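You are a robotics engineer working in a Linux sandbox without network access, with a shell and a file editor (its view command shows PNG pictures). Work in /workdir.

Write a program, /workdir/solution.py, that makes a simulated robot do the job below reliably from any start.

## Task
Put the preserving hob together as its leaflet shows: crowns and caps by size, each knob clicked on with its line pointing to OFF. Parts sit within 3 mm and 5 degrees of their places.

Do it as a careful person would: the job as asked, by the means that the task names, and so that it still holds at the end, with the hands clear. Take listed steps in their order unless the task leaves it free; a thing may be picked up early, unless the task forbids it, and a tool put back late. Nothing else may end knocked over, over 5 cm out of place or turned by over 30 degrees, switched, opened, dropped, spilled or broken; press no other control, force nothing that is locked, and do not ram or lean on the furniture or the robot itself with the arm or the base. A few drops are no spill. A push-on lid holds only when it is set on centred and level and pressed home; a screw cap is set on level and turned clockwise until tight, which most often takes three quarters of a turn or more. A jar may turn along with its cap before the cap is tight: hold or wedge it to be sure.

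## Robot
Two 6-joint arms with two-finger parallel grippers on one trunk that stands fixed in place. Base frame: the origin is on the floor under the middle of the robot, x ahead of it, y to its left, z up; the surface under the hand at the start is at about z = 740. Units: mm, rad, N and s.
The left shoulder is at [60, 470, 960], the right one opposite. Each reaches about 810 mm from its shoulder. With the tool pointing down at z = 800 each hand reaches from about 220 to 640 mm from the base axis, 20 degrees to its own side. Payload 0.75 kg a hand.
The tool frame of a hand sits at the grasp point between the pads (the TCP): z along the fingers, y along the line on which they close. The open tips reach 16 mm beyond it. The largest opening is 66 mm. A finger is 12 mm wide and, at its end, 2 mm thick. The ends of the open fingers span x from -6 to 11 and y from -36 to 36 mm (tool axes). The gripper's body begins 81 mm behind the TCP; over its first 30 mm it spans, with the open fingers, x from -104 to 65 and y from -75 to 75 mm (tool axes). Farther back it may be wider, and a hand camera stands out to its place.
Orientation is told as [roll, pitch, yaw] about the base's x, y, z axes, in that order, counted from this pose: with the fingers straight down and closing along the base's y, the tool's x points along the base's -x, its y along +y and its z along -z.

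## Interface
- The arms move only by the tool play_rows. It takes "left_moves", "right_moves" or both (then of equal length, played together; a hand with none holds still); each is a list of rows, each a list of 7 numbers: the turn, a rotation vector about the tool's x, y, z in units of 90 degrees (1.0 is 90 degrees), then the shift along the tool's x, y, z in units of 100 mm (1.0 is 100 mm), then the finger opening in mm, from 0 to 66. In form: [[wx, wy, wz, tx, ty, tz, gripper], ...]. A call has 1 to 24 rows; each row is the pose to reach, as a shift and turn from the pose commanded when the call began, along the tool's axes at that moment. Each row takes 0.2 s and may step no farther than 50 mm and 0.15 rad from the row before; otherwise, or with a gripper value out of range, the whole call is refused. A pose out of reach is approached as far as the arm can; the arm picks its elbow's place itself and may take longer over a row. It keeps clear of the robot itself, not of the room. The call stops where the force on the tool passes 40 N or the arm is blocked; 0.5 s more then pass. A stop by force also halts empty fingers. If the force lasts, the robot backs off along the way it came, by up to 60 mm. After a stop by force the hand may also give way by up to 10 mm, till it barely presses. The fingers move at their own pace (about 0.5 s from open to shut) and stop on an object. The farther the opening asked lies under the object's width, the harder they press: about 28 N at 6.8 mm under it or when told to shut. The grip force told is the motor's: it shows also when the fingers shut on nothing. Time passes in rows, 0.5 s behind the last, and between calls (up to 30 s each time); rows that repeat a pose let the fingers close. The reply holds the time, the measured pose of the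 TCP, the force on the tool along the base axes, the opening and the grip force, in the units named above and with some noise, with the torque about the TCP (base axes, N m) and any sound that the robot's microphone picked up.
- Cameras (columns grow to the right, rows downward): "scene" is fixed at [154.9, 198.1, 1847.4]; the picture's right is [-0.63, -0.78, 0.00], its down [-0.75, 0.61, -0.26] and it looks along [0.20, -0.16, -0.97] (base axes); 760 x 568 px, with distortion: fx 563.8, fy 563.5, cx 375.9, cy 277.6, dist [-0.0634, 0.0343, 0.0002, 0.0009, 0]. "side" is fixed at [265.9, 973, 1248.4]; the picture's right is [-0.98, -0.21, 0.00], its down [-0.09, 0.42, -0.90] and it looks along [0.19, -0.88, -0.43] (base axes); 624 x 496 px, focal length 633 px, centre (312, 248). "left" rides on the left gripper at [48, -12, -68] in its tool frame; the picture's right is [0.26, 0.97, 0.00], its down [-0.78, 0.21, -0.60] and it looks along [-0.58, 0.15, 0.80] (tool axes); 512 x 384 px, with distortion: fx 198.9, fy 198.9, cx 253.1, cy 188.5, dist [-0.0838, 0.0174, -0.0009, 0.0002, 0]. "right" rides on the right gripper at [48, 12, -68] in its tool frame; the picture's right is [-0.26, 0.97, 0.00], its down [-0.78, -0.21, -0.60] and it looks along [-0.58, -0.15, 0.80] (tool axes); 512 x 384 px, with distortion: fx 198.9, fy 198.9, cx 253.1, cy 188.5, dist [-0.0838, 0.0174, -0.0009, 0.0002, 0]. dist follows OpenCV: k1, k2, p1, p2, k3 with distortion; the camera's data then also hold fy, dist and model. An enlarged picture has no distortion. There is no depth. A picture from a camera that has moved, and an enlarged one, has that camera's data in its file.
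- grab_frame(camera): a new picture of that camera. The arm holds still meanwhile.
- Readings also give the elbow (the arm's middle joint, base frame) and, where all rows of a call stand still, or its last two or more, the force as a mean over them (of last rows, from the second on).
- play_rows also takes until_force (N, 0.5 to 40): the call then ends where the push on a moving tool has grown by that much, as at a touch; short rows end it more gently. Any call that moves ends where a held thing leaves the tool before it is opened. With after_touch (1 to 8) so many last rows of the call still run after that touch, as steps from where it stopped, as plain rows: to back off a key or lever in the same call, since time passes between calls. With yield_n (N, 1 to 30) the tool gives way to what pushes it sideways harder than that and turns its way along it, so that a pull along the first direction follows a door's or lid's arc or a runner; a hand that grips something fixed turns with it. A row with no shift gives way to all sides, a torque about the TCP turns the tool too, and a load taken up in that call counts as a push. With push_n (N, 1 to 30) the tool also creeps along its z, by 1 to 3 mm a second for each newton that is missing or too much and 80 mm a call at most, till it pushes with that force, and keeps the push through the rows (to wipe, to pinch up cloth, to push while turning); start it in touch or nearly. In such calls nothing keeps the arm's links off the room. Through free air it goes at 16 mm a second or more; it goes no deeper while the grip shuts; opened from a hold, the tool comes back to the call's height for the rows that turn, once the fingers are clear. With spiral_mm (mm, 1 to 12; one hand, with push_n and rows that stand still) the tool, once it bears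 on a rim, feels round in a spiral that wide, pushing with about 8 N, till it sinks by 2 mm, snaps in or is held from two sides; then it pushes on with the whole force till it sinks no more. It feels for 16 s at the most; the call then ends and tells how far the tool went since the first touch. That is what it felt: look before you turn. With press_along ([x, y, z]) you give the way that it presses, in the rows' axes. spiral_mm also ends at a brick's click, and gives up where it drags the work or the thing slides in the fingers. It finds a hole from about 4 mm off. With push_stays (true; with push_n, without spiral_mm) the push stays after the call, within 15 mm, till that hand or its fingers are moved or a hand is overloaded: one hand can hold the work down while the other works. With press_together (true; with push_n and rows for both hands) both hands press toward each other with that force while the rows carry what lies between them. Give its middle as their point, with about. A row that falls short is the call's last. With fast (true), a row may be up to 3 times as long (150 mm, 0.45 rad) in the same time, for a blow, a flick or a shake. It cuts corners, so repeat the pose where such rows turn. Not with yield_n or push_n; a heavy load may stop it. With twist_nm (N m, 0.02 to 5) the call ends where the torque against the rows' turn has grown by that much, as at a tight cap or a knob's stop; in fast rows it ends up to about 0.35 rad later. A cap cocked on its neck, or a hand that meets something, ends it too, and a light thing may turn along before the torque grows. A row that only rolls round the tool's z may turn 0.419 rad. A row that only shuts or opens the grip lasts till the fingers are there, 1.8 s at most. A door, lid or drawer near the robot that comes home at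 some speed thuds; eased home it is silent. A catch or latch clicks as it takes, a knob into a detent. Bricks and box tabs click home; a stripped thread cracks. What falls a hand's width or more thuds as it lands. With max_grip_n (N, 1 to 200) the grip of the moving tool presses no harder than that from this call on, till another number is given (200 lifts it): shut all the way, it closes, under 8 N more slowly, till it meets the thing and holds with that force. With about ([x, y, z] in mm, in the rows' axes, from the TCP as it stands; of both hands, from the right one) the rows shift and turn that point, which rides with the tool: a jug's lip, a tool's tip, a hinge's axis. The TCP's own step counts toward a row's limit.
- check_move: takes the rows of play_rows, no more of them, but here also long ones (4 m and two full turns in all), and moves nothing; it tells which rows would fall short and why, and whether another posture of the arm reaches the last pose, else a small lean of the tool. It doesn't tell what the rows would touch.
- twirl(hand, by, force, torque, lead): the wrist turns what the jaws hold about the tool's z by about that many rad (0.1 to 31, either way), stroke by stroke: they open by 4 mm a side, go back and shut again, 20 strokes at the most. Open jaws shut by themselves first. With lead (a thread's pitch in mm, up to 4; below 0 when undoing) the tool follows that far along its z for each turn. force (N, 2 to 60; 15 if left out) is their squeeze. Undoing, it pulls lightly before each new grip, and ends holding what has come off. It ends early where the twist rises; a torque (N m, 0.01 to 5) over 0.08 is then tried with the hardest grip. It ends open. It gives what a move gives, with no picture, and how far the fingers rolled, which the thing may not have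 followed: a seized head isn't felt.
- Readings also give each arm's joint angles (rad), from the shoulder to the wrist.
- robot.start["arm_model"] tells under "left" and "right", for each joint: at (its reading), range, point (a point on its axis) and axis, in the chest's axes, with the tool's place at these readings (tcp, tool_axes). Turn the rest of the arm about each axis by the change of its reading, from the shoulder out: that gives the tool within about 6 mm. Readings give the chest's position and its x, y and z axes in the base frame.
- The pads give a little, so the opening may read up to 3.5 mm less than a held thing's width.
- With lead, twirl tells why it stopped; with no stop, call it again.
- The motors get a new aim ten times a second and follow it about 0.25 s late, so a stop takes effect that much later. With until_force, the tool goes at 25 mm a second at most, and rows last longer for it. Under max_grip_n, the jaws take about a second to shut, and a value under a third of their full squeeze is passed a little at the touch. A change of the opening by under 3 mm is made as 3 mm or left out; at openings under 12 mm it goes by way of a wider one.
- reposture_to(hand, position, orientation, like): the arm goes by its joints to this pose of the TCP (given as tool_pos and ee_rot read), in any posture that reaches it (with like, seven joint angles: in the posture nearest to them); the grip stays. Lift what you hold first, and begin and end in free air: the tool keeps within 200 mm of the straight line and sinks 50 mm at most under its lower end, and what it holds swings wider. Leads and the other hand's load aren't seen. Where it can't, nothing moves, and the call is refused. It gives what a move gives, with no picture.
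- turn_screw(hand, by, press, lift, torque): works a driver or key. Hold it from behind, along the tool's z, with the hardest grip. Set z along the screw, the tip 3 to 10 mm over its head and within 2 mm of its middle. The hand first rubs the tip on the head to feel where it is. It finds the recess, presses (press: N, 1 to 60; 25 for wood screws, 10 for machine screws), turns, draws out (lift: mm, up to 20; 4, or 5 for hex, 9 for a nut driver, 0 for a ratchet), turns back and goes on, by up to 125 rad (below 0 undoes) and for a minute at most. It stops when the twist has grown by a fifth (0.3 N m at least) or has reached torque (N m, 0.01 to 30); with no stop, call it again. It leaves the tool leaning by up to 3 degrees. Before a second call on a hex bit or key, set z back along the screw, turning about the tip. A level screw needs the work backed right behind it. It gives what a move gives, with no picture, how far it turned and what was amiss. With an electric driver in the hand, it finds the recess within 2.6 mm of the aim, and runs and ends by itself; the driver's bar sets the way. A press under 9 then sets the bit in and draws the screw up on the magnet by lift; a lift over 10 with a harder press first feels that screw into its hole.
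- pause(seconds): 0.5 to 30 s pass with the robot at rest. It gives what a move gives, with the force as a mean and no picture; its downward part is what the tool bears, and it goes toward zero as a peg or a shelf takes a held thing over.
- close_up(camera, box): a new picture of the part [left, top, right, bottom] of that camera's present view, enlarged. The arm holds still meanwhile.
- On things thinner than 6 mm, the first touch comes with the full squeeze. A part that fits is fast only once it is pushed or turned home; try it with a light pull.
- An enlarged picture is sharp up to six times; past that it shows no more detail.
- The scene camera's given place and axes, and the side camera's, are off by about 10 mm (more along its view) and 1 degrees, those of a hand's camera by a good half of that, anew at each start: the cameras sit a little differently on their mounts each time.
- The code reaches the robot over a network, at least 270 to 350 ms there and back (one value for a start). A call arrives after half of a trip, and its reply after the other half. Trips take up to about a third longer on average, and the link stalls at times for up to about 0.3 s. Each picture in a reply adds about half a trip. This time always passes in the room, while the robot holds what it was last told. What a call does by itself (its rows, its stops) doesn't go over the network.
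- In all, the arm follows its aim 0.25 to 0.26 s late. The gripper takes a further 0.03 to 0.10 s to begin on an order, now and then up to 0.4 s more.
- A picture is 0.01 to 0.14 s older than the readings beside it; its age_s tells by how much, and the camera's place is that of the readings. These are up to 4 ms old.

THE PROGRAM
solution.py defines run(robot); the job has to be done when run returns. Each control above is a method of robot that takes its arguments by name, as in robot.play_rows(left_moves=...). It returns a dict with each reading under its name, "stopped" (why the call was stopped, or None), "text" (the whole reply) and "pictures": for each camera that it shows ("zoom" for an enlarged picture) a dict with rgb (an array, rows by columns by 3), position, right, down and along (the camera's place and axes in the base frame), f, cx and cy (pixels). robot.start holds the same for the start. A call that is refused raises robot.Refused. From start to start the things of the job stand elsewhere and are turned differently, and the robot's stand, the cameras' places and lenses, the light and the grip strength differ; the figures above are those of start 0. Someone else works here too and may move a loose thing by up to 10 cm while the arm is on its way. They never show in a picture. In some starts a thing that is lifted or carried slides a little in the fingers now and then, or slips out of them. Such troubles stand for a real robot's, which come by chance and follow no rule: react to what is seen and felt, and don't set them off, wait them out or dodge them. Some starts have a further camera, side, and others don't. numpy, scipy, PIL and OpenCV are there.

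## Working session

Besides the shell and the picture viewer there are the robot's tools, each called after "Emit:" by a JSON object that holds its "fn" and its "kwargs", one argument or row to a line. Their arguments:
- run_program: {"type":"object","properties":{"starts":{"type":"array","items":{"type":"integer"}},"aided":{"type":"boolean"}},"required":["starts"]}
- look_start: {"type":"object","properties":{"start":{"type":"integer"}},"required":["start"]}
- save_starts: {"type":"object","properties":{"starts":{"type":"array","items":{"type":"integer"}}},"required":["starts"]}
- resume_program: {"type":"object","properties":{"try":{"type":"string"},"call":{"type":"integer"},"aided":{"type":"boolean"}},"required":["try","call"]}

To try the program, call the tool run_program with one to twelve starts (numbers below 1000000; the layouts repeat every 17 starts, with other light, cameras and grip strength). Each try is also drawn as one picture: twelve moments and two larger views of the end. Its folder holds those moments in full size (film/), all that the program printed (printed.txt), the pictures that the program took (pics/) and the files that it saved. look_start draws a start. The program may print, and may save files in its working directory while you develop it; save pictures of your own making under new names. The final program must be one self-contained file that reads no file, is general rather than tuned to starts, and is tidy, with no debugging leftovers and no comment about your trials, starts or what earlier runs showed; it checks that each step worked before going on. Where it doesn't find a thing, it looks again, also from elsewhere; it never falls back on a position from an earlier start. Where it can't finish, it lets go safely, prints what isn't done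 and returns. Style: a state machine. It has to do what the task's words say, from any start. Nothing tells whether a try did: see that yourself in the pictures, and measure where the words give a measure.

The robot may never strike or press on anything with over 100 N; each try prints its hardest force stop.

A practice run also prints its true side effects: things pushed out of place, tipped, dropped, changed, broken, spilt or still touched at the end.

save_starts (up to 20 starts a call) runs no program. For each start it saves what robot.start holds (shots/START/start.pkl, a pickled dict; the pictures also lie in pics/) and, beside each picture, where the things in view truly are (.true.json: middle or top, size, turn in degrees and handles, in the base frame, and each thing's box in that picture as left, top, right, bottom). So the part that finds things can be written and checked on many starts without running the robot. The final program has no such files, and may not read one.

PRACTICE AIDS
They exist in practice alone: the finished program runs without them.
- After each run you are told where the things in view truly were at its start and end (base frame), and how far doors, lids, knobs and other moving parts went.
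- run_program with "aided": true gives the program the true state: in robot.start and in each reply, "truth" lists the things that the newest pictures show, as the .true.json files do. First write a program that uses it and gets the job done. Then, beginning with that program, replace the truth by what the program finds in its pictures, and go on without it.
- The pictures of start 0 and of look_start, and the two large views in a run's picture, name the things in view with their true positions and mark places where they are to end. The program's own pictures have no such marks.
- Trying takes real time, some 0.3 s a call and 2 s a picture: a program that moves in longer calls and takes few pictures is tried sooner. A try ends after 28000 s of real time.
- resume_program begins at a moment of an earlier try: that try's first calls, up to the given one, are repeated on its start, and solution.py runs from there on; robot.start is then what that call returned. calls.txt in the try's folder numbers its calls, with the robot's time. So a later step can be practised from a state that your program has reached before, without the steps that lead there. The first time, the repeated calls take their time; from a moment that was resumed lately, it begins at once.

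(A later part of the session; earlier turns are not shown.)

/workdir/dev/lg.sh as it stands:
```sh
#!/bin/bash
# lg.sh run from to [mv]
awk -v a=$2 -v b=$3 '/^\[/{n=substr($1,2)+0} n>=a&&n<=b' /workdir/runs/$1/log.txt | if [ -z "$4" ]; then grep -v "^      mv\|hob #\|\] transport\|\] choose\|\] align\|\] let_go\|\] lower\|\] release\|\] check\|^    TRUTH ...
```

Emit:
{"fn": "run_program", "kwargs": {
  "starts": [66,67,68,69,70,71,72,73,74,75]
}}

```text
start 66: the program ran to its end; ended at 874 s after 511 calls; force stops 0; side effects: none; picture: runs/019_start66/film.png
truly, at the start (base frame, mm): mixer tube middle [390.0, 1.0, 761.0], turned -92.0 degrees; large burner crown middle [549.0, -278.0, 752.0], turned -69.0 degrees; large burner cap middle [338.0, -338.0, 748.0], turned -104.0 degrees; pan support middle [598.0, 305.0, 766.0], turned -172.0 degrees; mixer tube middle [387.0, -208.0, 761.0], turned -9.0 degrees; small burner crown middle [712.0, -345.0, 752.0], turned -74.0 degrees; small burner cap middle [431.0, -357.0, 748.0], turned -85.0 degrees; pan support middle [443.0, 295.0, 766.0], turned 164.0 degrees; mixer tube middle [412.0, 57.0, 761.0], turned 103.0 degrees; medium burner crown middle [448.0, -282.0, 752.0], turned -54.0 degrees; medium burner cap middle [506.0, -389.0, 748.0], turned -75.0 degrees; pan support middle [655.0, 446.0, 766.0], turned -91.0 degrees; hob knob middle [323.0, -7.0, 753.0], turned -90.0 degrees; hob knob middle [413.0, -57.0, 753.0], turned -115.0 degrees; hob knob middle [416.0, -146.0, 753.0], turned 106.0 degrees; preserving hob middle [553.0, 0.0, 773.0], turned -90.0 degrees
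truly, at the end (base frame, mm): mixer tube middle [583.0, -115.0, 783.0], turned -128.0 degrees; large burner crown middle [584.0, 135.0, 800.0], turned -10.0 degrees; large burner cap middle [338.0, -338.0, 748.0], turned -104.0 degrees; pan support middle [598.0, 305.0, 766.0], turned -172.0 degrees; mixer tube middle [583.0, 10.0, 783.0], turned -126.0 degrees; small burner crown middle [777.0, -282.0, 752.0], turned -15.0 degrees; small burner cap middle [431.0, -357.0, 748.0], turned -85.0 degrees; pan support middle [443.0, 295.0, 766.0], turned 164.0 degrees; mixer tube middle [583.0, 136.0, 783.0], turned 122.0 degrees; medium burner crown middle [584.0, -114.0, 800.0], turned 3.0 degrees; medium burner cap middle [506.0, -389.0, 748.0], turned -75.0 degrees; pan support middle [655.0, 446.0, 766.0], turned -91.0 degrees; hob knob middle [323.0, -7.0, 753.0], turned -90.0 degrees; hob knob middle [413.0, -57.0, 753.0], turned -115.0 degrees; hob knob middle [416.0, -146.0, 753.0], turned 106.0 degrees
setback mishap mixer tube 150
setback mishap small crown 353
setback choose small crown 364
setback choose None 371
setback choose None 378
setback choose None 434
setback choose None 441
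setback choose None 448
setback choose None 504
setback choose None 511
Not done: 1 x small crown not in place.
Not done: 1 x large cap not in place.
Not done: 1 x small cap not in place.
Not done: 1 x medium cap not in place.
Not done: 3 x pan support not in place.
Not done: 3 x knob not in place.
time 857.4 835 setbacks 42

start 67: the program ran to its end; ended at 1394 s after 940 calls; force stops 0; side effects: none; picture: runs/019_start67/film.png
truly, at the start (base frame, mm): mixer tube middle [330.0, 111.0, 761.0], turned -70.0 degrees; large burner crown middle [574.0, -323.0, 752.0], turned -74.0 degrees; large burner cap middle [287.0, -292.0, 748.0], turned 168.0 degrees; pan support middle [519.0, 254.0, 766.0], turned -88.0 degrees; mixer tube middle [280.0, 108.0, 761.0], turned -46.0 degrees; small burner crown middle [569.0, -440.0, 752.0], turned 110.0 degrees; small burner cap middle [298.0, -377.0, 748.0], turned 154.0 degrees; pan support middle [362.0, 278.0, 766.0], turned -46.0 degrees; mixer tube middle [370.0, -160.0, 761.0], turned 89.0 degrees; medium burner crown middle [491.0, -306.0, 752.0], turned -85.0 degrees; medium burner cap middle [410.0, -435.0, 748.0], turned -42.0 degrees; pan support middle [560.0, 396.0, 766.0], turned 105.0 degrees; hob knob middle [333.0, -63.0, 753.0], turned -153.0 degrees; hob knob middle [305.0, -163.0, 753.0], turned 151.0 degrees; hob knob middle [379.0, -305.0, 753.0], turned 65.0 degrees; preserving hob middle [503.0, -50.0, 773.0], turned -90.0 degrees
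truly, at the end (base frame, mm): mixer tube middle [534.0, 85.0, 783.0], turned -115.0 degrees; large burner crown middle [534.0, 85.0, 800.0], turned -90.0 degrees; large burner cap middle [535.0, 85.0, 815.0], turned 63.0 degrees; pan support middle [534.0, -164.0, 808.0], turned 90.0 degrees; mixer tube middle [533.0, -40.0, 783.0], turned -113.0 degrees; small burner crown middle [533.0, -39.0, 800.0], turned -175.0 degrees; small burner cap middle [534.0, -39.0, 815.0], turned -23.0 degrees; pan support middle [533.0, -40.0, 808.0], turned 0.0 degrees; mixer tube middle [534.0, -165.0, 783.0], turned 97.0 degrees; medium burner crown middle [534.0, -164.0, 800.0], turned -90.0 degrees; medium burner cap middle [534.0, -163.0, 815.0], turned 93.0 degrees; pan support middle [533.0, 84.0, 808.0], turned 90.0 degrees; hob knob middle [437.0, 85.0, 796.0], turned -90.0 degrees; hob knob middle [437.0, -165.0, 796.0], turned -90.0 degrees; hob knob middle [437.0, -40.0, 796.0], turned -90.0 degrees
setback mishap mixer tube 68
setback mishap medium cap 388
setback mishap small cap 459
setback mishap pan support 641
setback mishap knob 829
time 1390.5 1005 setbacks 5

start 68: the program ran to its end; ended at 1765 s after 1152 calls; force stops 0; side effects: none; picture: runs/019_start68/film.png
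truly, at the start (base frame, mm): mixer tube middle [354.0, 94.0, 761.0], turned -93.0 degrees; large burner crown middle [607.0, -226.0, 752.0], turned -26.0 degrees; large burner cap middle [375.0, -239.0, 748.0], turned -92.0 degrees; pan support middle [539.0, 342.0, 766.0], turned -94.0 degrees; mixer tube middle [347.0, 160.0, 761.0], turned -84.0 degrees; small burner crown middle [556.0, -306.0, 752.0], turned -87.0 degrees; small burner cap middle [334.0, -342.0, 748.0], turned 78.0 degrees; pan support middle [379.0, 415.0, 766.0], turned -4.0 degrees; mixer tube middle [345.0, -28.0, 761.0], turned -121.0 degrees; medium burner crown middle [490.0, -204.0, 752.0], turned -66.0 degrees; medium burner cap middle [425.0, -341.0, 748.0], turned -59.0 degrees; pan support middle [634.0, 488.0, 766.0], turned 180.0 degrees; hob knob middle [301.0, 47.0, 753.0], turned 97.0 degrees; hob knob middle [342.0, -110.0, 753.0], turned -32.0 degrees; hob knob middle [277.0, -225.0, 753.0], turned 122.0 degrees; preserving hob middle [503.0, 50.0, 773.0], turned -90.0 degrees
truly, at the end (base frame, mm): mixer tube middle [534.0, 60.0, 783.0], turned -120.0 degrees; large burner crown middle [534.0, 186.0, 800.0], turned 31.0 degrees; large burner cap middle [535.0, 186.0, 815.0], turned -32.0 degrees; pan support middle [534.0, 184.0, 808.0], turned -90.0 degrees; mixer tube middle [534.0, 186.0, 783.0], turned -67.0 degrees; small burner crown middle [533.0, 61.0, 800.0], turned -31.0 degrees; small burner cap middle [533.0, 61.0, 815.0], turned -148.0 degrees; pan support middle [534.0, -65.0, 808.0], turned 180.0 degrees; mixer tube middle [533.0, -65.0, 783.0], turned -106.0 degrees; medium burner crown middle [533.0, -64.0, 800.0], turned -36.0 degrees; medium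 burner cap middle [533.0, -64.0, 815.0], turned 46.0 degrees; pan support middle [534.0, 59.0, 808.0], turned -180.0 degrees; hob knob middle [437.0, 185.0, 796.0], turned -90.0 degrees; hob knob middle [437.0, 60.0, 796.0], turned -90.0 degrees; hob knob middle [437.0, -65.0, 796.0], turned -90.0 degrees
setback mishap mixer tube 64
setback mishap large crown 260
setback mishap small cap 552
setback mishap small cap 583
setback mishap pan support 653
setback mishap knob 835
setback approach knob 885
time 1761.3 1179 setbacks 7

start 69: the program ran to its end; ended at 1570 s after 1087 calls; force stops 0; side effects: none; picture: runs/019_start69/film.png
truly, at the start (base frame, mm): mixer tube middle [372.0, 155.0, 761.0], turned -121.0 degrees; large burner crown middle [694.0, -256.0, 752.0], turned -86.0 degrees; large burner cap middle [329.0, -253.0, 748.0], turned 130.0 degrees; pan support middle [642.0, 443.0, 766.0], turned -36.0 degrees; mixer tube middle [317.0, 341.0, 761.0], turned 180.0 degrees; small burner crown middle [608.0, -322.0, 752.0], turned 12.0 degrees; small burner cap middle [344.0, -340.0, 748.0], turned 109.0 degrees; pan support middle [421.0, 287.0, 766.0], turned -86.0 degrees; mixer tube middle [635.0, 326.0, 761.0], turned -124.0 degrees; medium burner crown middle [475.0, -275.0, 752.0], turned -102.0 degrees; medium burner cap middle [419.0, -370.0, 748.0], turned -172.0 degrees; pan support middle [361.0, 438.0, 766.0], turned -19.0 degrees; hob knob middle [347.0, 1.0, 753.0], turned -157.0 degrees; hob knob middle [359.0, -64.0, 753.0], turned -8.0 degrees; hob knob middle [275.0, -72.0, 753.0], turned 35.0 degrees; preserving hob middle [503.0, 0.0, 773.0], turned -90.0 degrees
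truly, at the end (base frame, mm): mixer tube middle [533.0, 10.0, 783.0], turned 158.0 degrees; large burner crown middle [534.0, 135.0, 800.0], turned -114.0 degrees; large burner cap middle [534.0, 135.0, 815.0], turned -123.0 degrees; pan support middle [534.0, 134.0, 808.0], turned 0.0 degrees; mixer tube middle [533.0, -115.0, 783.0], turned -143.0 degrees; small burner crown middle [534.0, 11.0, 800.0], turned 88.0 degrees; small burner cap middle [534.0, 11.0, 815.0], turned -71.0 degrees; pan support middle [534.0, 9.0, 808.0], turned 90.0 degrees; mixer tube middle [533.0, 135.0, 783.0], turned -154.0 degrees; medium burner crown middle [533.0, -114.0, 800.0], turned -71.0 degrees; medium burner cap middle [533.0, -114.0, 815.0], turned 177.0 degrees; pan support middle [534.0, -114.0, 808.0], turned 180.0 degrees; hob knob middle [437.0, 135.0, 796.0], turned -90.0 degrees; hob knob middle [437.0, -115.0, 796.0], turned -90.0 degrees; hob knob middle [437.0, 10.0, 796.0], turned -91.0 degrees
setback mishap mixer tube 111
setback grasp mixer tube 170
setback approach mixer tube 235
setback mishap medium cap 511
setback approach medium cap 529
setback mishap pan support 742
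setback mishap knob 981
time 1565.2 1070 setbacks 7

start 70: the program ran to its end; ended at 1677 s after 1080 calls; force stops 1, the hardest at 40 N; side effects: none; picture: runs/019_start70/film.png
truly, at the start (base frame, mm): mixer tube middle [396.0, 51.0, 761.0], turned -138.0 degrees; large burner crown middle [612.0, -254.0, 752.0], turned -85.0 degrees; large burner cap middle [384.0, -221.0, 748.0], turned 110.0 degrees; pan support middle [579.0, 290.0, 766.0], turned -77.0 degrees; mixer tube middle [390.0, 124.0, 761.0], turned -143.0 degrees; small burner crown middle [689.0, -322.0, 752.0], turned -60.0 degrees; small burner cap middle [357.0, -327.0, 748.0], turned -113.0 degrees; pan support middle [355.0, 232.0, 766.0], turned -94.0 degrees; mixer tube middle [337.0, 384.0, 761.0], turned 120.0 degrees; medium burner crown middle [475.0, -260.0, 752.0], turned 64.0 degrees; medium burner cap middle [499.0, -377.0, 748.0], turned -90.0 degrees; pan support middle [466.0, 455.0, 766.0], turned -87.0 degrees; hob knob middle [355.0, -29.0, 753.0], turned -95.0 degrees; hob knob middle [414.0, -92.0, 753.0], turned 100.0 degrees; hob knob middle [350.0, -111.0, 753.0], turned 89.0 degrees; preserving hob middle [553.0, 0.0, 773.0], turned -90.0 degrees
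truly, at the end (base frame, mm): mixer tube middle [583.0, 135.0, 783.0], turned -112.0 degrees; large burner crown middle [583.0, 135.0, 800.0], turned -9.0 degrees; large burner cap middle [584.0, 135.0, 815.0], turned 125.0 degrees; pan support middle [583.0, 134.0, 808.0], turned -90.0 degrees; mixer tube middle [583.0, -115.0, 783.0], turned -159.0 degrees; small burner crown middle [584.0, 10.0, 800.0], turned 20.0 degrees; small burner cap middle [584.0, 9.0, 815.0], turned -2.0 degrees; pan support middle [584.0, 9.0, 808.0], turned 180.0 degrees; mixer tube middle [583.0, 10.0, 783.0], turned 100.0 degrees; medium burner crown middle [583.0, -114.0, 800.0], turned 110.0 degrees; medium burner cap middle [583.0, -114.0, 815.0], turned -134.0 degrees; pan support middle [583.0, -114.0, 808.0], turned 90.0 degrees; hob knob middle [487.0, -115.0, 796.0], turned -90.0 degrees; hob knob middle [487.0, 135.0, 796.0], turned -90.0 degrees; hob knob middle [487.0, 10.0, 796.0], turned -91.0 degrees
setback mishap mixer tube 154
setback mishap large crown 273
setback mishap small cap 488
setback approach small cap 583
setback approach small cap 625
setback approach small cap 631
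setback mishap pan support 699
setback mishap knob 886
time 1673.2 1087 setbacks 8

start 71: the program ran to its end; ended at 1667 s after 1155 calls; force stops 0; side effects: none; picture: runs/019_start71/film.png
truly, at the start (base frame, mm): mixer tube middle [333.0, 519.0, 761.0], turned 13.0 degrees; large burner crown middle [700.0, -250.0, 752.0], turned -170.0 degrees; large burner cap middle [375.0, -223.0, 748.0], turned -97.0 degrees; pan support middle [656.0, 494.0, 766.0], turned 141.0 degrees; mixer tube middle [460.0, 297.0, 761.0], turned 148.0 degrees; small burner crown middle [643.0, -329.0, 752.0], turned 7.0 degrees; small burner cap middle [397.0, -343.0, 748.0], turned -35.0 degrees; pan support middle [360.0, 198.0, 766.0], turned 90.0 degrees; mixer tube middle [559.0, 292.0, 761.0], turned 166.0 degrees; medium burner crown middle [504.0, -235.0, 752.0], turned 134.0 degrees; medium burner cap middle [599.0, -259.0, 748.0], turned -169.0 degrees; pan support middle [473.0, 409.0, 766.0], turned 81.0 degrees; hob knob middle [364.0, 46.0, 753.0], turned -70.0 degrees; hob knob middle [386.0, -37.0, 753.0], turned 33.0 degrees; hob knob middle [410.0, -125.0, 753.0], turned 25.0 degrees; preserving hob middle [553.0, 50.0, 773.0], turned -90.0 degrees
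truly, at the end (base frame, mm): mixer tube middle [583.0, 60.0, 783.0], turned 163.0 degrees; large burner crown middle [583.0, 185.0, 800.0], turned -166.0 degrees; large burner cap middle [584.0, 185.0, 815.0], turned -50.0 degrees; pan support middle [584.0, 185.0, 808.0], turned -180.0 degrees; mixer tube middle [583.0, -65.0, 783.0], turned 55.0 degrees; small burner crown middle [584.0, 60.0, 800.0], turned 69.0 degrees; small burner cap middle [584.0, 60.0, 815.0], turned -32.0 degrees; pan support middle [584.0, -65.0, 808.0], turned 0.0 degrees; mixer tube middle [583.0, 185.0, 783.0], turned -180.0 degrees; medium burner crown middle [584.0, -65.0, 800.0], turned 83.0 degrees; medium burner cap middle [585.0, -65.0, 815.0], turned 152.0 degrees; pan support middle [584.0, 59.0, 808.0], turned 180.0 degrees; hob knob middle [487.0, 185.0, 796.0], turned -89.0 degrees; hob knob middle [487.0, -65.0, 796.0], turned -90.0 degrees; hob knob middle [487.0, 60.0, 796.0], turned -89.0 degrees
setback mishap mixer tube 161
setback mishap medium crown 276
setback approach medium cap 511
setback mishap small cap 581
setback mishap pan support 814
setback mishap knob 1090
time 1661.9 1129 setbacks 6

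start 72: the program ran to its end; ended at 1581 s after 1067 calls; force stops 0; side effects: none; picture: runs/019_start72/film.png
truly, at the start (base frame, mm): mixer tube middle [292.0, 237.0, 761.0], turned -68.0 degrees; large burner crown middle [643.0, -266.0, 752.0], turned -171.0 degrees; large burner cap middle [378.0, -267.0, 748.0], turned -83.0 degrees; pan support middle [674.0, 322.0, 766.0], turned 73.0 degrees; mixer tube middle [370.0, 278.0, 761.0], turned -166.0 degrees; small burner crown middle [547.0, -344.0, 752.0], turned -144.0 degrees; small burner cap middle [372.0, -384.0, 748.0], turned 58.0 degrees; pan support middle [516.0, 320.0, 766.0], turned 7.0 degrees; mixer tube middle [283.0, -240.0, 761.0], turned -108.0 degrees; medium burner crown middle [482.0, -251.0, 752.0], turned -104.0 degrees; medium burner cap middle [448.0, -372.0, 748.0], turned -2.0 degrees; pan support middle [361.0, 464.0, 766.0], turned -13.0 degrees; hob knob middle [361.0, 3.0, 753.0], turned -87.0 degrees; hob knob middle [317.0, -88.0, 753.0], turned 176.0 degrees; hob knob middle [308.0, -182.0, 753.0], turned -165.0 degrees; preserving hob middle [503.0, 0.0, 773.0], turned -90.0 degrees
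truly, at the end (base frame, mm): mixer tube middle [534.0, -115.0, 783.0], turned -113.0 degrees; large burner crown middle [534.0, 135.0, 800.0], turned -100.0 degrees; large burner cap middle [534.0, 135.0, 815.0], turned 7.0 degrees; pan support middle [534.0, 9.0, 808.0], turned 90.0 degrees; mixer tube middle [534.0, 134.0, 783.0], turned 120.0 degrees; small burner crown middle [534.0, 10.0, 800.0], turned 168.0 degrees; small burner cap middle [534.0, 9.0, 815.0], turned -58.0 degrees; pan support middle [533.0, 135.0, 808.0], turned 0.0 degrees; mixer tube middle [533.0, 10.0, 783.0], turned 68.0 degrees; medium burner crown middle [534.0, -114.0, 800.0], turned -119.0 degrees; medium burner cap middle [534.0, -114.0, 815.0], turned 74.0 degrees; pan support middle [534.0, -114.0, 808.0], turned 180.0 degrees; hob knob middle [437.0, 135.0, 796.0], turned -90.0 degrees; hob knob middle [437.0, 10.0, 796.0], turned -90.0 degrees; hob knob middle [437.0, -115.0, 796.0], turned -90.0 degrees
setback mishap mixer tube 107
setback mishap small crown 333
setback mishap small cap 568
setback approach small cap 584
setback mishap pan support 759
time 1576.4 1100 setbacks 5

start 73: the program ran to its end; ended at 1364 s after 860 calls; force stops 0; side effects: hob mixer on the floor; picture: runs/019_start73/film.png
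truly, at the start (base frame, mm): mixer tube middle [333.0, 336.0, 761.0], turned 47.0 degrees; large burner crown middle [654.0, -277.0, 752.0], turned 139.0 degrees; large burner cap middle [319.0, -223.0, 748.0], turned -89.0 degrees; pan support middle [675.0, 378.0, 766.0], turned 132.0 degrees; mixer tube middle [281.0, 206.0, 761.0], turned -4.0 degrees; small burner crown middle [516.0, -338.0, 752.0], turned -64.0 degrees; small burner cap middle [320.0, -316.0, 748.0], turned -127.0 degrees; pan support middle [461.0, 355.0, 766.0], turned -71.0 degrees; mixer tube middle [333.0, 292.0, 761.0], turned -178.0 degrees; medium burner crown middle [485.0, -261.0, 752.0], turned -83.0 degrees; medium burner cap middle [404.0, -316.0, 748.0], turned 146.0 degrees; pan support middle [382.0, 522.0, 766.0], turned 177.0 degrees; hob knob middle [342.0, 162.0, 753.0], turned 38.0 degrees; hob knob middle [334.0, 57.0, 753.0], turned -143.0 degrees; hob knob middle [352.0, -29.0, 753.0], turned 70.0 degrees; preserving hob middle [503.0, 50.0, 773.0], turned -90.0 degrees
truly, at the end (base frame, mm): mixer tube middle [534.0, 59.0, 783.0], turned -68.0 degrees; large burner crown middle [654.0, -277.0, 752.0], turned 139.0 degrees; large burner cap middle [319.0, -223.0, 748.0], turned -89.0 degrees; pan support middle [675.0, 378.0, 766.0], turned 132.0 degrees; mixer tube middle [384.0, 59.0, 9.0], turned -174.0 degrees; small burner crown middle [516.0, -338.0, 752.0], turned -64.0 degrees; small burner cap middle [320.0, -316.0, 748.0], turned -127.0 degrees; pan support middle [461.0, 355.0, 766.0], turned -71.0 degrees; mixer tube middle [533.0, 185.0, 783.0], turned 113.0 degrees; medium burner crown middle [485.0, -261.0, 752.0], turned -83.0 degrees;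 medium burner cap middle [404.0, -316.0, 748.0], turned 146.0 degrees; pan support middle [382.0, 522.0, 766.0], turned 177.0 degrees; hob knob middle [342.0, 162.0, 753.0], turned 38.0 degrees; hob knob middle [334.0, 57.0, 753.0], turned -143.0 degrees; hob knob middle [352.0, -29.0, 753.0], turned 70.0 degrees
setback mishap mixer tube 68
setback mishap mixer tube 152
setback back_off mixer tube 321
setback choose mixer tube 432
setback choose None 493
setback choose None 554
setback choose None 615
setback choose None 677
setback choose None 738
setback choose None 799
setback choose None 860
Not done: 1 x mixer tube not in place.
Not done: 1 x large crown not in place.
Not done: 1 x small crown not in place.
Not done: 1 x medium crown not in place.
Not done: 1 x large cap not in place.
Not done: 1 x small cap not in place.
Not done: 1 x medium cap not in place.
Not done: 3 x pan support not in place.
Not done: 3 x knob not in place.
time 1359.0 1005 setbacks 43

start 74: the program ran to its end; ended at 1482 s after 1082 calls; force stops 0; side effects: none; picture: runs/019_start74/film.png
truly, at the start (base frame, mm): mixer tube middle [363.0, 146.0, 761.0], turned -53.0 degrees; large burner crown middle [575.0, -324.0, 752.0], turned -80.0 degrees; large burner cap middle [334.0, -305.0, 748.0], turned -24.0 degrees; pan support middle [695.0, 301.0, 766.0], turned -4.0 degrees; mixer tube middle [297.0, 220.0, 761.0], turned 163.0 degrees; small burner crown middle [646.0, -416.0, 752.0], turned 18.0 degrees; small burner cap middle [319.0, -421.0, 748.0], turned 165.0 degrees; pan support middle [328.0, 344.0, 766.0], turned -6.0 degrees; mixer tube middle [511.0, 256.0, 761.0], turned -54.0 degrees; medium burner crown middle [419.0, -346.0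, 752.0], turned -78.0 degrees; medium burner cap middle [389.0, -421.0, 748.0], turned -91.0 degrees; pan support middle [493.0, 407.0, 766.0], turned -104.0 degrees; hob knob middle [352.0, -152.0, 753.0], turned -2.0 degrees; hob knob middle [325.0, -18.0, 753.0], turned 111.0 degrees; hob knob middle [327.0, -212.0, 753.0], turned 109.0 degrees; preserving hob middle [503.0, -50.0, 773.0], turned -90.0 degrees
truly, at the end (base frame, mm): mixer tube middle [533.0, -165.0, 783.0], turned -113.0 degrees; large burner crown middle [534.0, 85.0, 800.0], turned -23.0 degrees; large burner cap middle [534.0, 85.0, 815.0], turned 4.0 degrees; pan support middle [534.0, -39.0, 808.0], turned 90.0 degrees; mixer tube middle [533.0, -40.0, 783.0], turned 128.0 degrees; small burner crown middle [533.0, -39.0, 800.0], turned 17.0 degrees; small burner cap middle [534.0, -39.0, 815.0], turned -61.0 degrees; pan support middle [534.0, -165.0, 808.0], turned -180.0 degrees; mixer tube middle [533.0, 85.0, 783.0], turned -36.0 degrees; medium burner crown middle [533.0, -165.0, 800.0], turned -82.0 degrees; medium burner cap middle [533.0, -165.0, 815.0], turned -57.0 degrees; pan support middle [534.0, 84.0, 808.0], turned -180.0 degrees; hob knob middle [437.0, -165.0, 796.0], turned -90.0 degrees; hob knob middle [437.0, 85.0, 796.0], turned -90.0 degrees; hob knob middle [437.0, -40.0, 796.0], turned -91.0 degrees
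setback mishap mixer tube 109
setback mishap large cap 561
setback mishap pan support 749
setback mishap knob 965
time 1478.0 1039 setbacks 4

start 75: the program ran to its end; ended at 1640 s after 1103 calls; force stops 3, the hardest at 41 N; side effects: none; picture: runs/019_start75/film.png
truly, at the start (base frame, mm): mixer tube middle [681.0, 169.0, 761.0], turned 96.0 degrees; large burner crown middle [608.0, -275.0, 752.0], turned -90.0 degrees; large burner cap middle [447.0, -251.0, 748.0], turned 178.0 degrees; pan support middle [749.0, 356.0, 766.0], turned 124.0 degrees; mixer tube middle [336.0, 21.0, 761.0], turned -2.0 degrees; small burner crown middle [758.0, -305.0, 752.0], turned 142.0 degrees; small burner cap middle [360.0, -311.0, 748.0], turned -77.0 degrees; pan support middle [461.0, 319.0, 766.0], turned -87.0 degrees; mixer tube middle [336.0, 258.0, 761.0], turned -111.0 degrees; medium burner crown middle [526.0, -280.0, 752.0], turned -24.0 degrees; medium burner cap middle [520.0, -389.0, 748.0], turned -92.0 degrees; pan support middle [446.0, 451.0, 766.0], turned 5.0 degrees; hob knob middle [391.0, -14.0, 753.0], turned -11.0 degrees; hob knob middle [377.0, -93.0, 753.0], turned 60.0 degrees; hob knob middle [339.0, -201.0, 753.0], turned 109.0 degrees; preserving hob middle [553.0, 0.0, 773.0], turned -90.0 degrees
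truly, at the end (base frame, mm): mixer tube middle [583.0, 10.0, 783.0], turned 67.0 degrees; large burner crown middle [583.0, 136.0, 800.0], turned -62.0 degrees; large burner cap middle [583.0, 137.0, 815.0], turned 105.0 degrees; pan support middle [583.0, 9.0, 808.0], turned 90.0 degrees; mixer tube middle [584.0, 136.0, 783.0], turned 61.0 degrees; small burner crown middle [583.0, 10.0, 800.0], turned 159.0 degrees; small burner cap middle [583.0, 9.0, 815.0], turned -18.0 degrees; pan support middle [583.0, 135.0, 808.0], turned 0.0 degrees; mixer tube middle [583.0, -114.0, 783.0], turned -157.0 degrees; medium burner crown middle [583.0, -114.0, 800.0], turned -84.0 degrees; medium burner cap middle [583.0, -114.0, 815.0], turned -17.0 degrees; pan support middle [583.0, -115.0, 808.0], turned -180.0 degrees; hob knob middle [487.0, -115.0, 796.0], turned -90.0 degrees; hob knob middle [487.0, 10.0, 796.0], turned -90.0 degrees; hob knob middle [487.0, 135.0, 796.0], turned -90.0 degrees
setback mishap mixer tube 146
setback mishap small cap 480
setback approach small cap 496
setback grasp small cap 543
setback approach small cap 561
setback approach small cap 567
setback grasp small cap 581
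setback mishap pan support 731
time 1635.6 1092 setbacks 8
```

```bash
cd /workdir/dev; ./lg.sh 019_start66 335 380 | cut -c1-220 | head -60; echo ------; ./lg.sh 019_start73 140 345 | cut -c1-220 | head -150
```

```text
[340 550s 418r] grasp 
 held #55 pic350 small crown share 0.84 n 111 x [0.4 0.3 0.3 -0.2 0.2 0. ] w 41.0 lean 0.1
 HARNESS drop crown 66
[353 570s 424r] mishap 
 SETBACK 2 in mishap -> let_go
[355 574s 425r] survey 
 loose 10 seated 5
 SETBACK 7 in choose -> survey
[364 582s 443r] survey 
 fallen? small crown [794.4 -273.5 750. ] 27 share 0.72 n 133 at [790.2 -279.7 765. ] lean 180
 fallen? small crown [754.8 -251.5 750. ] 27 share 0.30 n 55 at [781.3 -278. 765. ] lean 180
 fallen? small crown [772.5 -313.1 750. ] 27 share 0.56 n 103 at [791.2 -284.8 765. ] lean 180
 fallen? small crown [829.8 -301.8 750. ] 27 share 0.40 n 70 at [803.2 -258.2 760.9] lean 90
 fallen? small crown [836.2 -255.8 750. ] 27 share 0.35 n 62 at [800.3 -262.1 771.9] lean 132
 loose 10 seated 5
 SETBACK 12 in choose -> survey
[371 582s 486r] survey 
 fallen? small crown [794.4 -273.5 750. ] 27 share 0.75 n 103 at [789.8 -277.8 740. ] lean 0
 fallen? small crown [750.5 -262.1 750. ] 27 share 0.30 n 48 at [785.8 -292. 761. ] lean 90
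 fallen? small crown [772.5 -313.1 750. ] 27 share 0.56 n 103 at [791.2 -284.7 765. ] lean 180
 fallen? small crown [829.8 -301.8 750. ] 27 share 0.38 n 66 at [803.3 -258.2 761. ] lean 90
 fallen? small crown [783.1 -229.6 750. ] 27 share 0.37 n 57 at [796.8 -208.9 757.3] lean 70
 loose 10 seated 5
 SETBACK 17 in choose -> survey
[378 582s 535r] survey 
 fallen? small crown [794.4 -272.7 750. ] 27 share 0.70 n 129 at [790.2 -279.7 765. ] lean 180
 fallen? small crown [749.1 -272. 750. ] 27 share 0.39 n 69 at [787.6 -277.5 772.8] lean 137
 fallen? small crown [772.5 -312.4 750. ] 27 share 0.55 n 101 at [791.1 -284.7 765. ] lean 180
 fallen? small crown [822.7 -308.1 750. ] 27 share 0.39 n 62 at [796.4 -289.9 760.9] lean 90
 fallen? small crown [772.5 -233.1 750. ] 27 share 0.40 n 36 at [789.4 -225.9 761.4] lean 93
 loose 9 seated 5
------
[142 224s 197r] grasp 
 held #5 pic151 mixer tube share 0.67 n 61 x [0. 0.1 0.6 -0.2 0.9 -0. ] w 18.7 lean 1.0
 STOP 152 play_rows stopped in row 6 (left hand): the held thing left the tool; the commanded pose is now the measured one
[152 240s 202r] mishap 
 SETBACK 2 in mishap -> let_go
[154 244s 203r] survey 
 sync left 155 True [0.1 0.3 0.2] [-1.7 -12.4 -8.7 1. 2.4 -6.9]
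 fallen? mixer tube [382.6 261. 750. ] 24 share 0.81 n 107 at [400.8 253.5 750.4] lean 90
 fallen? mixer tube [345. 275.9 750. ] 24 share 0.30 n 42 at [351.3 280.4 750.5] lean 90
 fallen? mixer tube [424.2 233.6 802. ] 24 share 0.32 n 37 at [392.1 242.8 825.4] lean 161
 loose 14 seated 0
[166 251s 270r] approach mixer tube left tilt 0 from [400.8 253.5 750.4] to [361.6 104.4 750.5] seat None cost 12.0
 stand #6 pic171 mixer tube share 0.72 n 101 x [-3.5 0.5 1. -0.8 -1.5 -0. ] lean 91.5
 stand #7 pic174 mixer tube share 0.83 n 136 x [0. 0.6 1.1 0.4 2.7 -0. ] lean 88.8
[173 281s 275r] grasp 
 held #8 pic180 mixer tube share 0.91 n 102 x [2. -0.3 -3.3 -0.3 3.5 0.1] w 18.7 lean 85.4
 held #9 pic185 mixer tube share 0.91 n 104 x [0. 0. -0.1 -0.3 -0.1 -0.3] w 18.7 lean 90.1
 OFF [40.7 -0.8 -0.3 0.6 -0. 0. ] 
[190 307s 285r] survey 
 fallen? mixer tube [344.3 103.1 750. ] 24 share 0.32 n 46 at [366.8 106.8 769.2] lean 69
 fallen? mixer tube [304. 103.8 750. ] 24 share 0.17 n 22 at [313.8 110.2 745.7] lean 46
 fallen? mixer tube [384.7 103.8 750. ] 24 share 0.17 n 23 at [345.4 111.5 776.3] lean 134
 fallen? mixer tube [408.7 239.7 802. ] 24 share 0.04 n 5 at [416.1 228.7 787.1] lean 44
 loose 14 seated 0
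[201 314s 339r] approach mixer tube left tilt 45 from [361.6 104.4 750.5] to [536.2 181. 762. ] seat 0 cost 7.5
 stand #11 pic206 mixer tube share 0.69 n 105 x [-2.4 0.2 -2.9 -0.6 0.9 0. ] lean 89.1
 stand #12 pic209 mixer tube share 0.75 n 103 x [0.5 -0.2 -0.3 0.3 1. -0. ] lean 88.1
[208 341s 344r] grasp 
 held #13 pic216 mixer tube share 0.58 n 49 x [0.4 0.5 3. -1. 16.5 -0.9] w 18.7 lean 71.4
[215 350s 347r] replan 
 held #14 pic221 mixer tube share 0.63 n 55 x [1.1 -0.1 -1.5 -0.7 -0.2 -0.4] w 18.7 lean 0.7
 OFF [0.3 0.7 43.5 0.9 -0.1 0.1] 
[244 402s 365r] back_off 
 held #16 pic248 mixer tube share 0.55 n 42 x [-0. 0.1 0. -0.1 -0.6 -0. ] w 18.7 lean 0.6
 OFF [1.5 -0.7 36.5 -0.2 -0.5 -0.1] 
[268 444s 382r] back_off 
 held #18 pic272 mixer tube share 0.71 n 54 x [0.2 -0. -0.3 -0.1 0.8 -0.1] w 18.7 lean 0.7
 OFF [0. -1.5 38.5 0. 0.8 -0.1] 
[292 485s 396r] back_off 
 held #20 pic296 mixer tube share 0.68 n 51 x [-0.1 -0. 0.3 0. -0.1 0.1] w 18.7 lean 0.2
 OFF [-0.6 -0.5 38.3 0.1 -0.1 0.1] 
[320 530s 412r] back_off 
 SETBACK 3 in back_off -> replan
[321 533s 413r] replan 
 held #22 pic327 mixer tube share 0.72 n 63 x [0.2 0.1 -0.2 -0.3 1.1 -0.1] w 18.7 lean 1.2
 OFF [-0.2 0.6 43.9 1.1 1. 0.3] 
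[332 554s 432r] survey 
 fallen? mixer tube [357.8 100.3 750. ] 24 share 0.30 n 39 at [373.2 104.3 785.4] lean 19
 fallen? mixer tube [408.7 239.7 802. ] 24 share 0.03 n 4 at [422.2 231. 787.3] lean 45
 loose 14 seated 0
[343 560s 456r] approach mixer tube left tilt 0 from [361.1 96.9 740. ] to [536.2 181. 762. ] seat 0 cost 0.4
 stand #24 pic348 mixer tube share 0.80 n 94 x [-0.6 -0.6 -0.1 0.1 0.3 0. ] lean 0.3
 stand #25 pic351 mixer tube share 0.81 n 104 x [0.2 0.1 -0.1 0. 0. -0. ] lean 0.4
```

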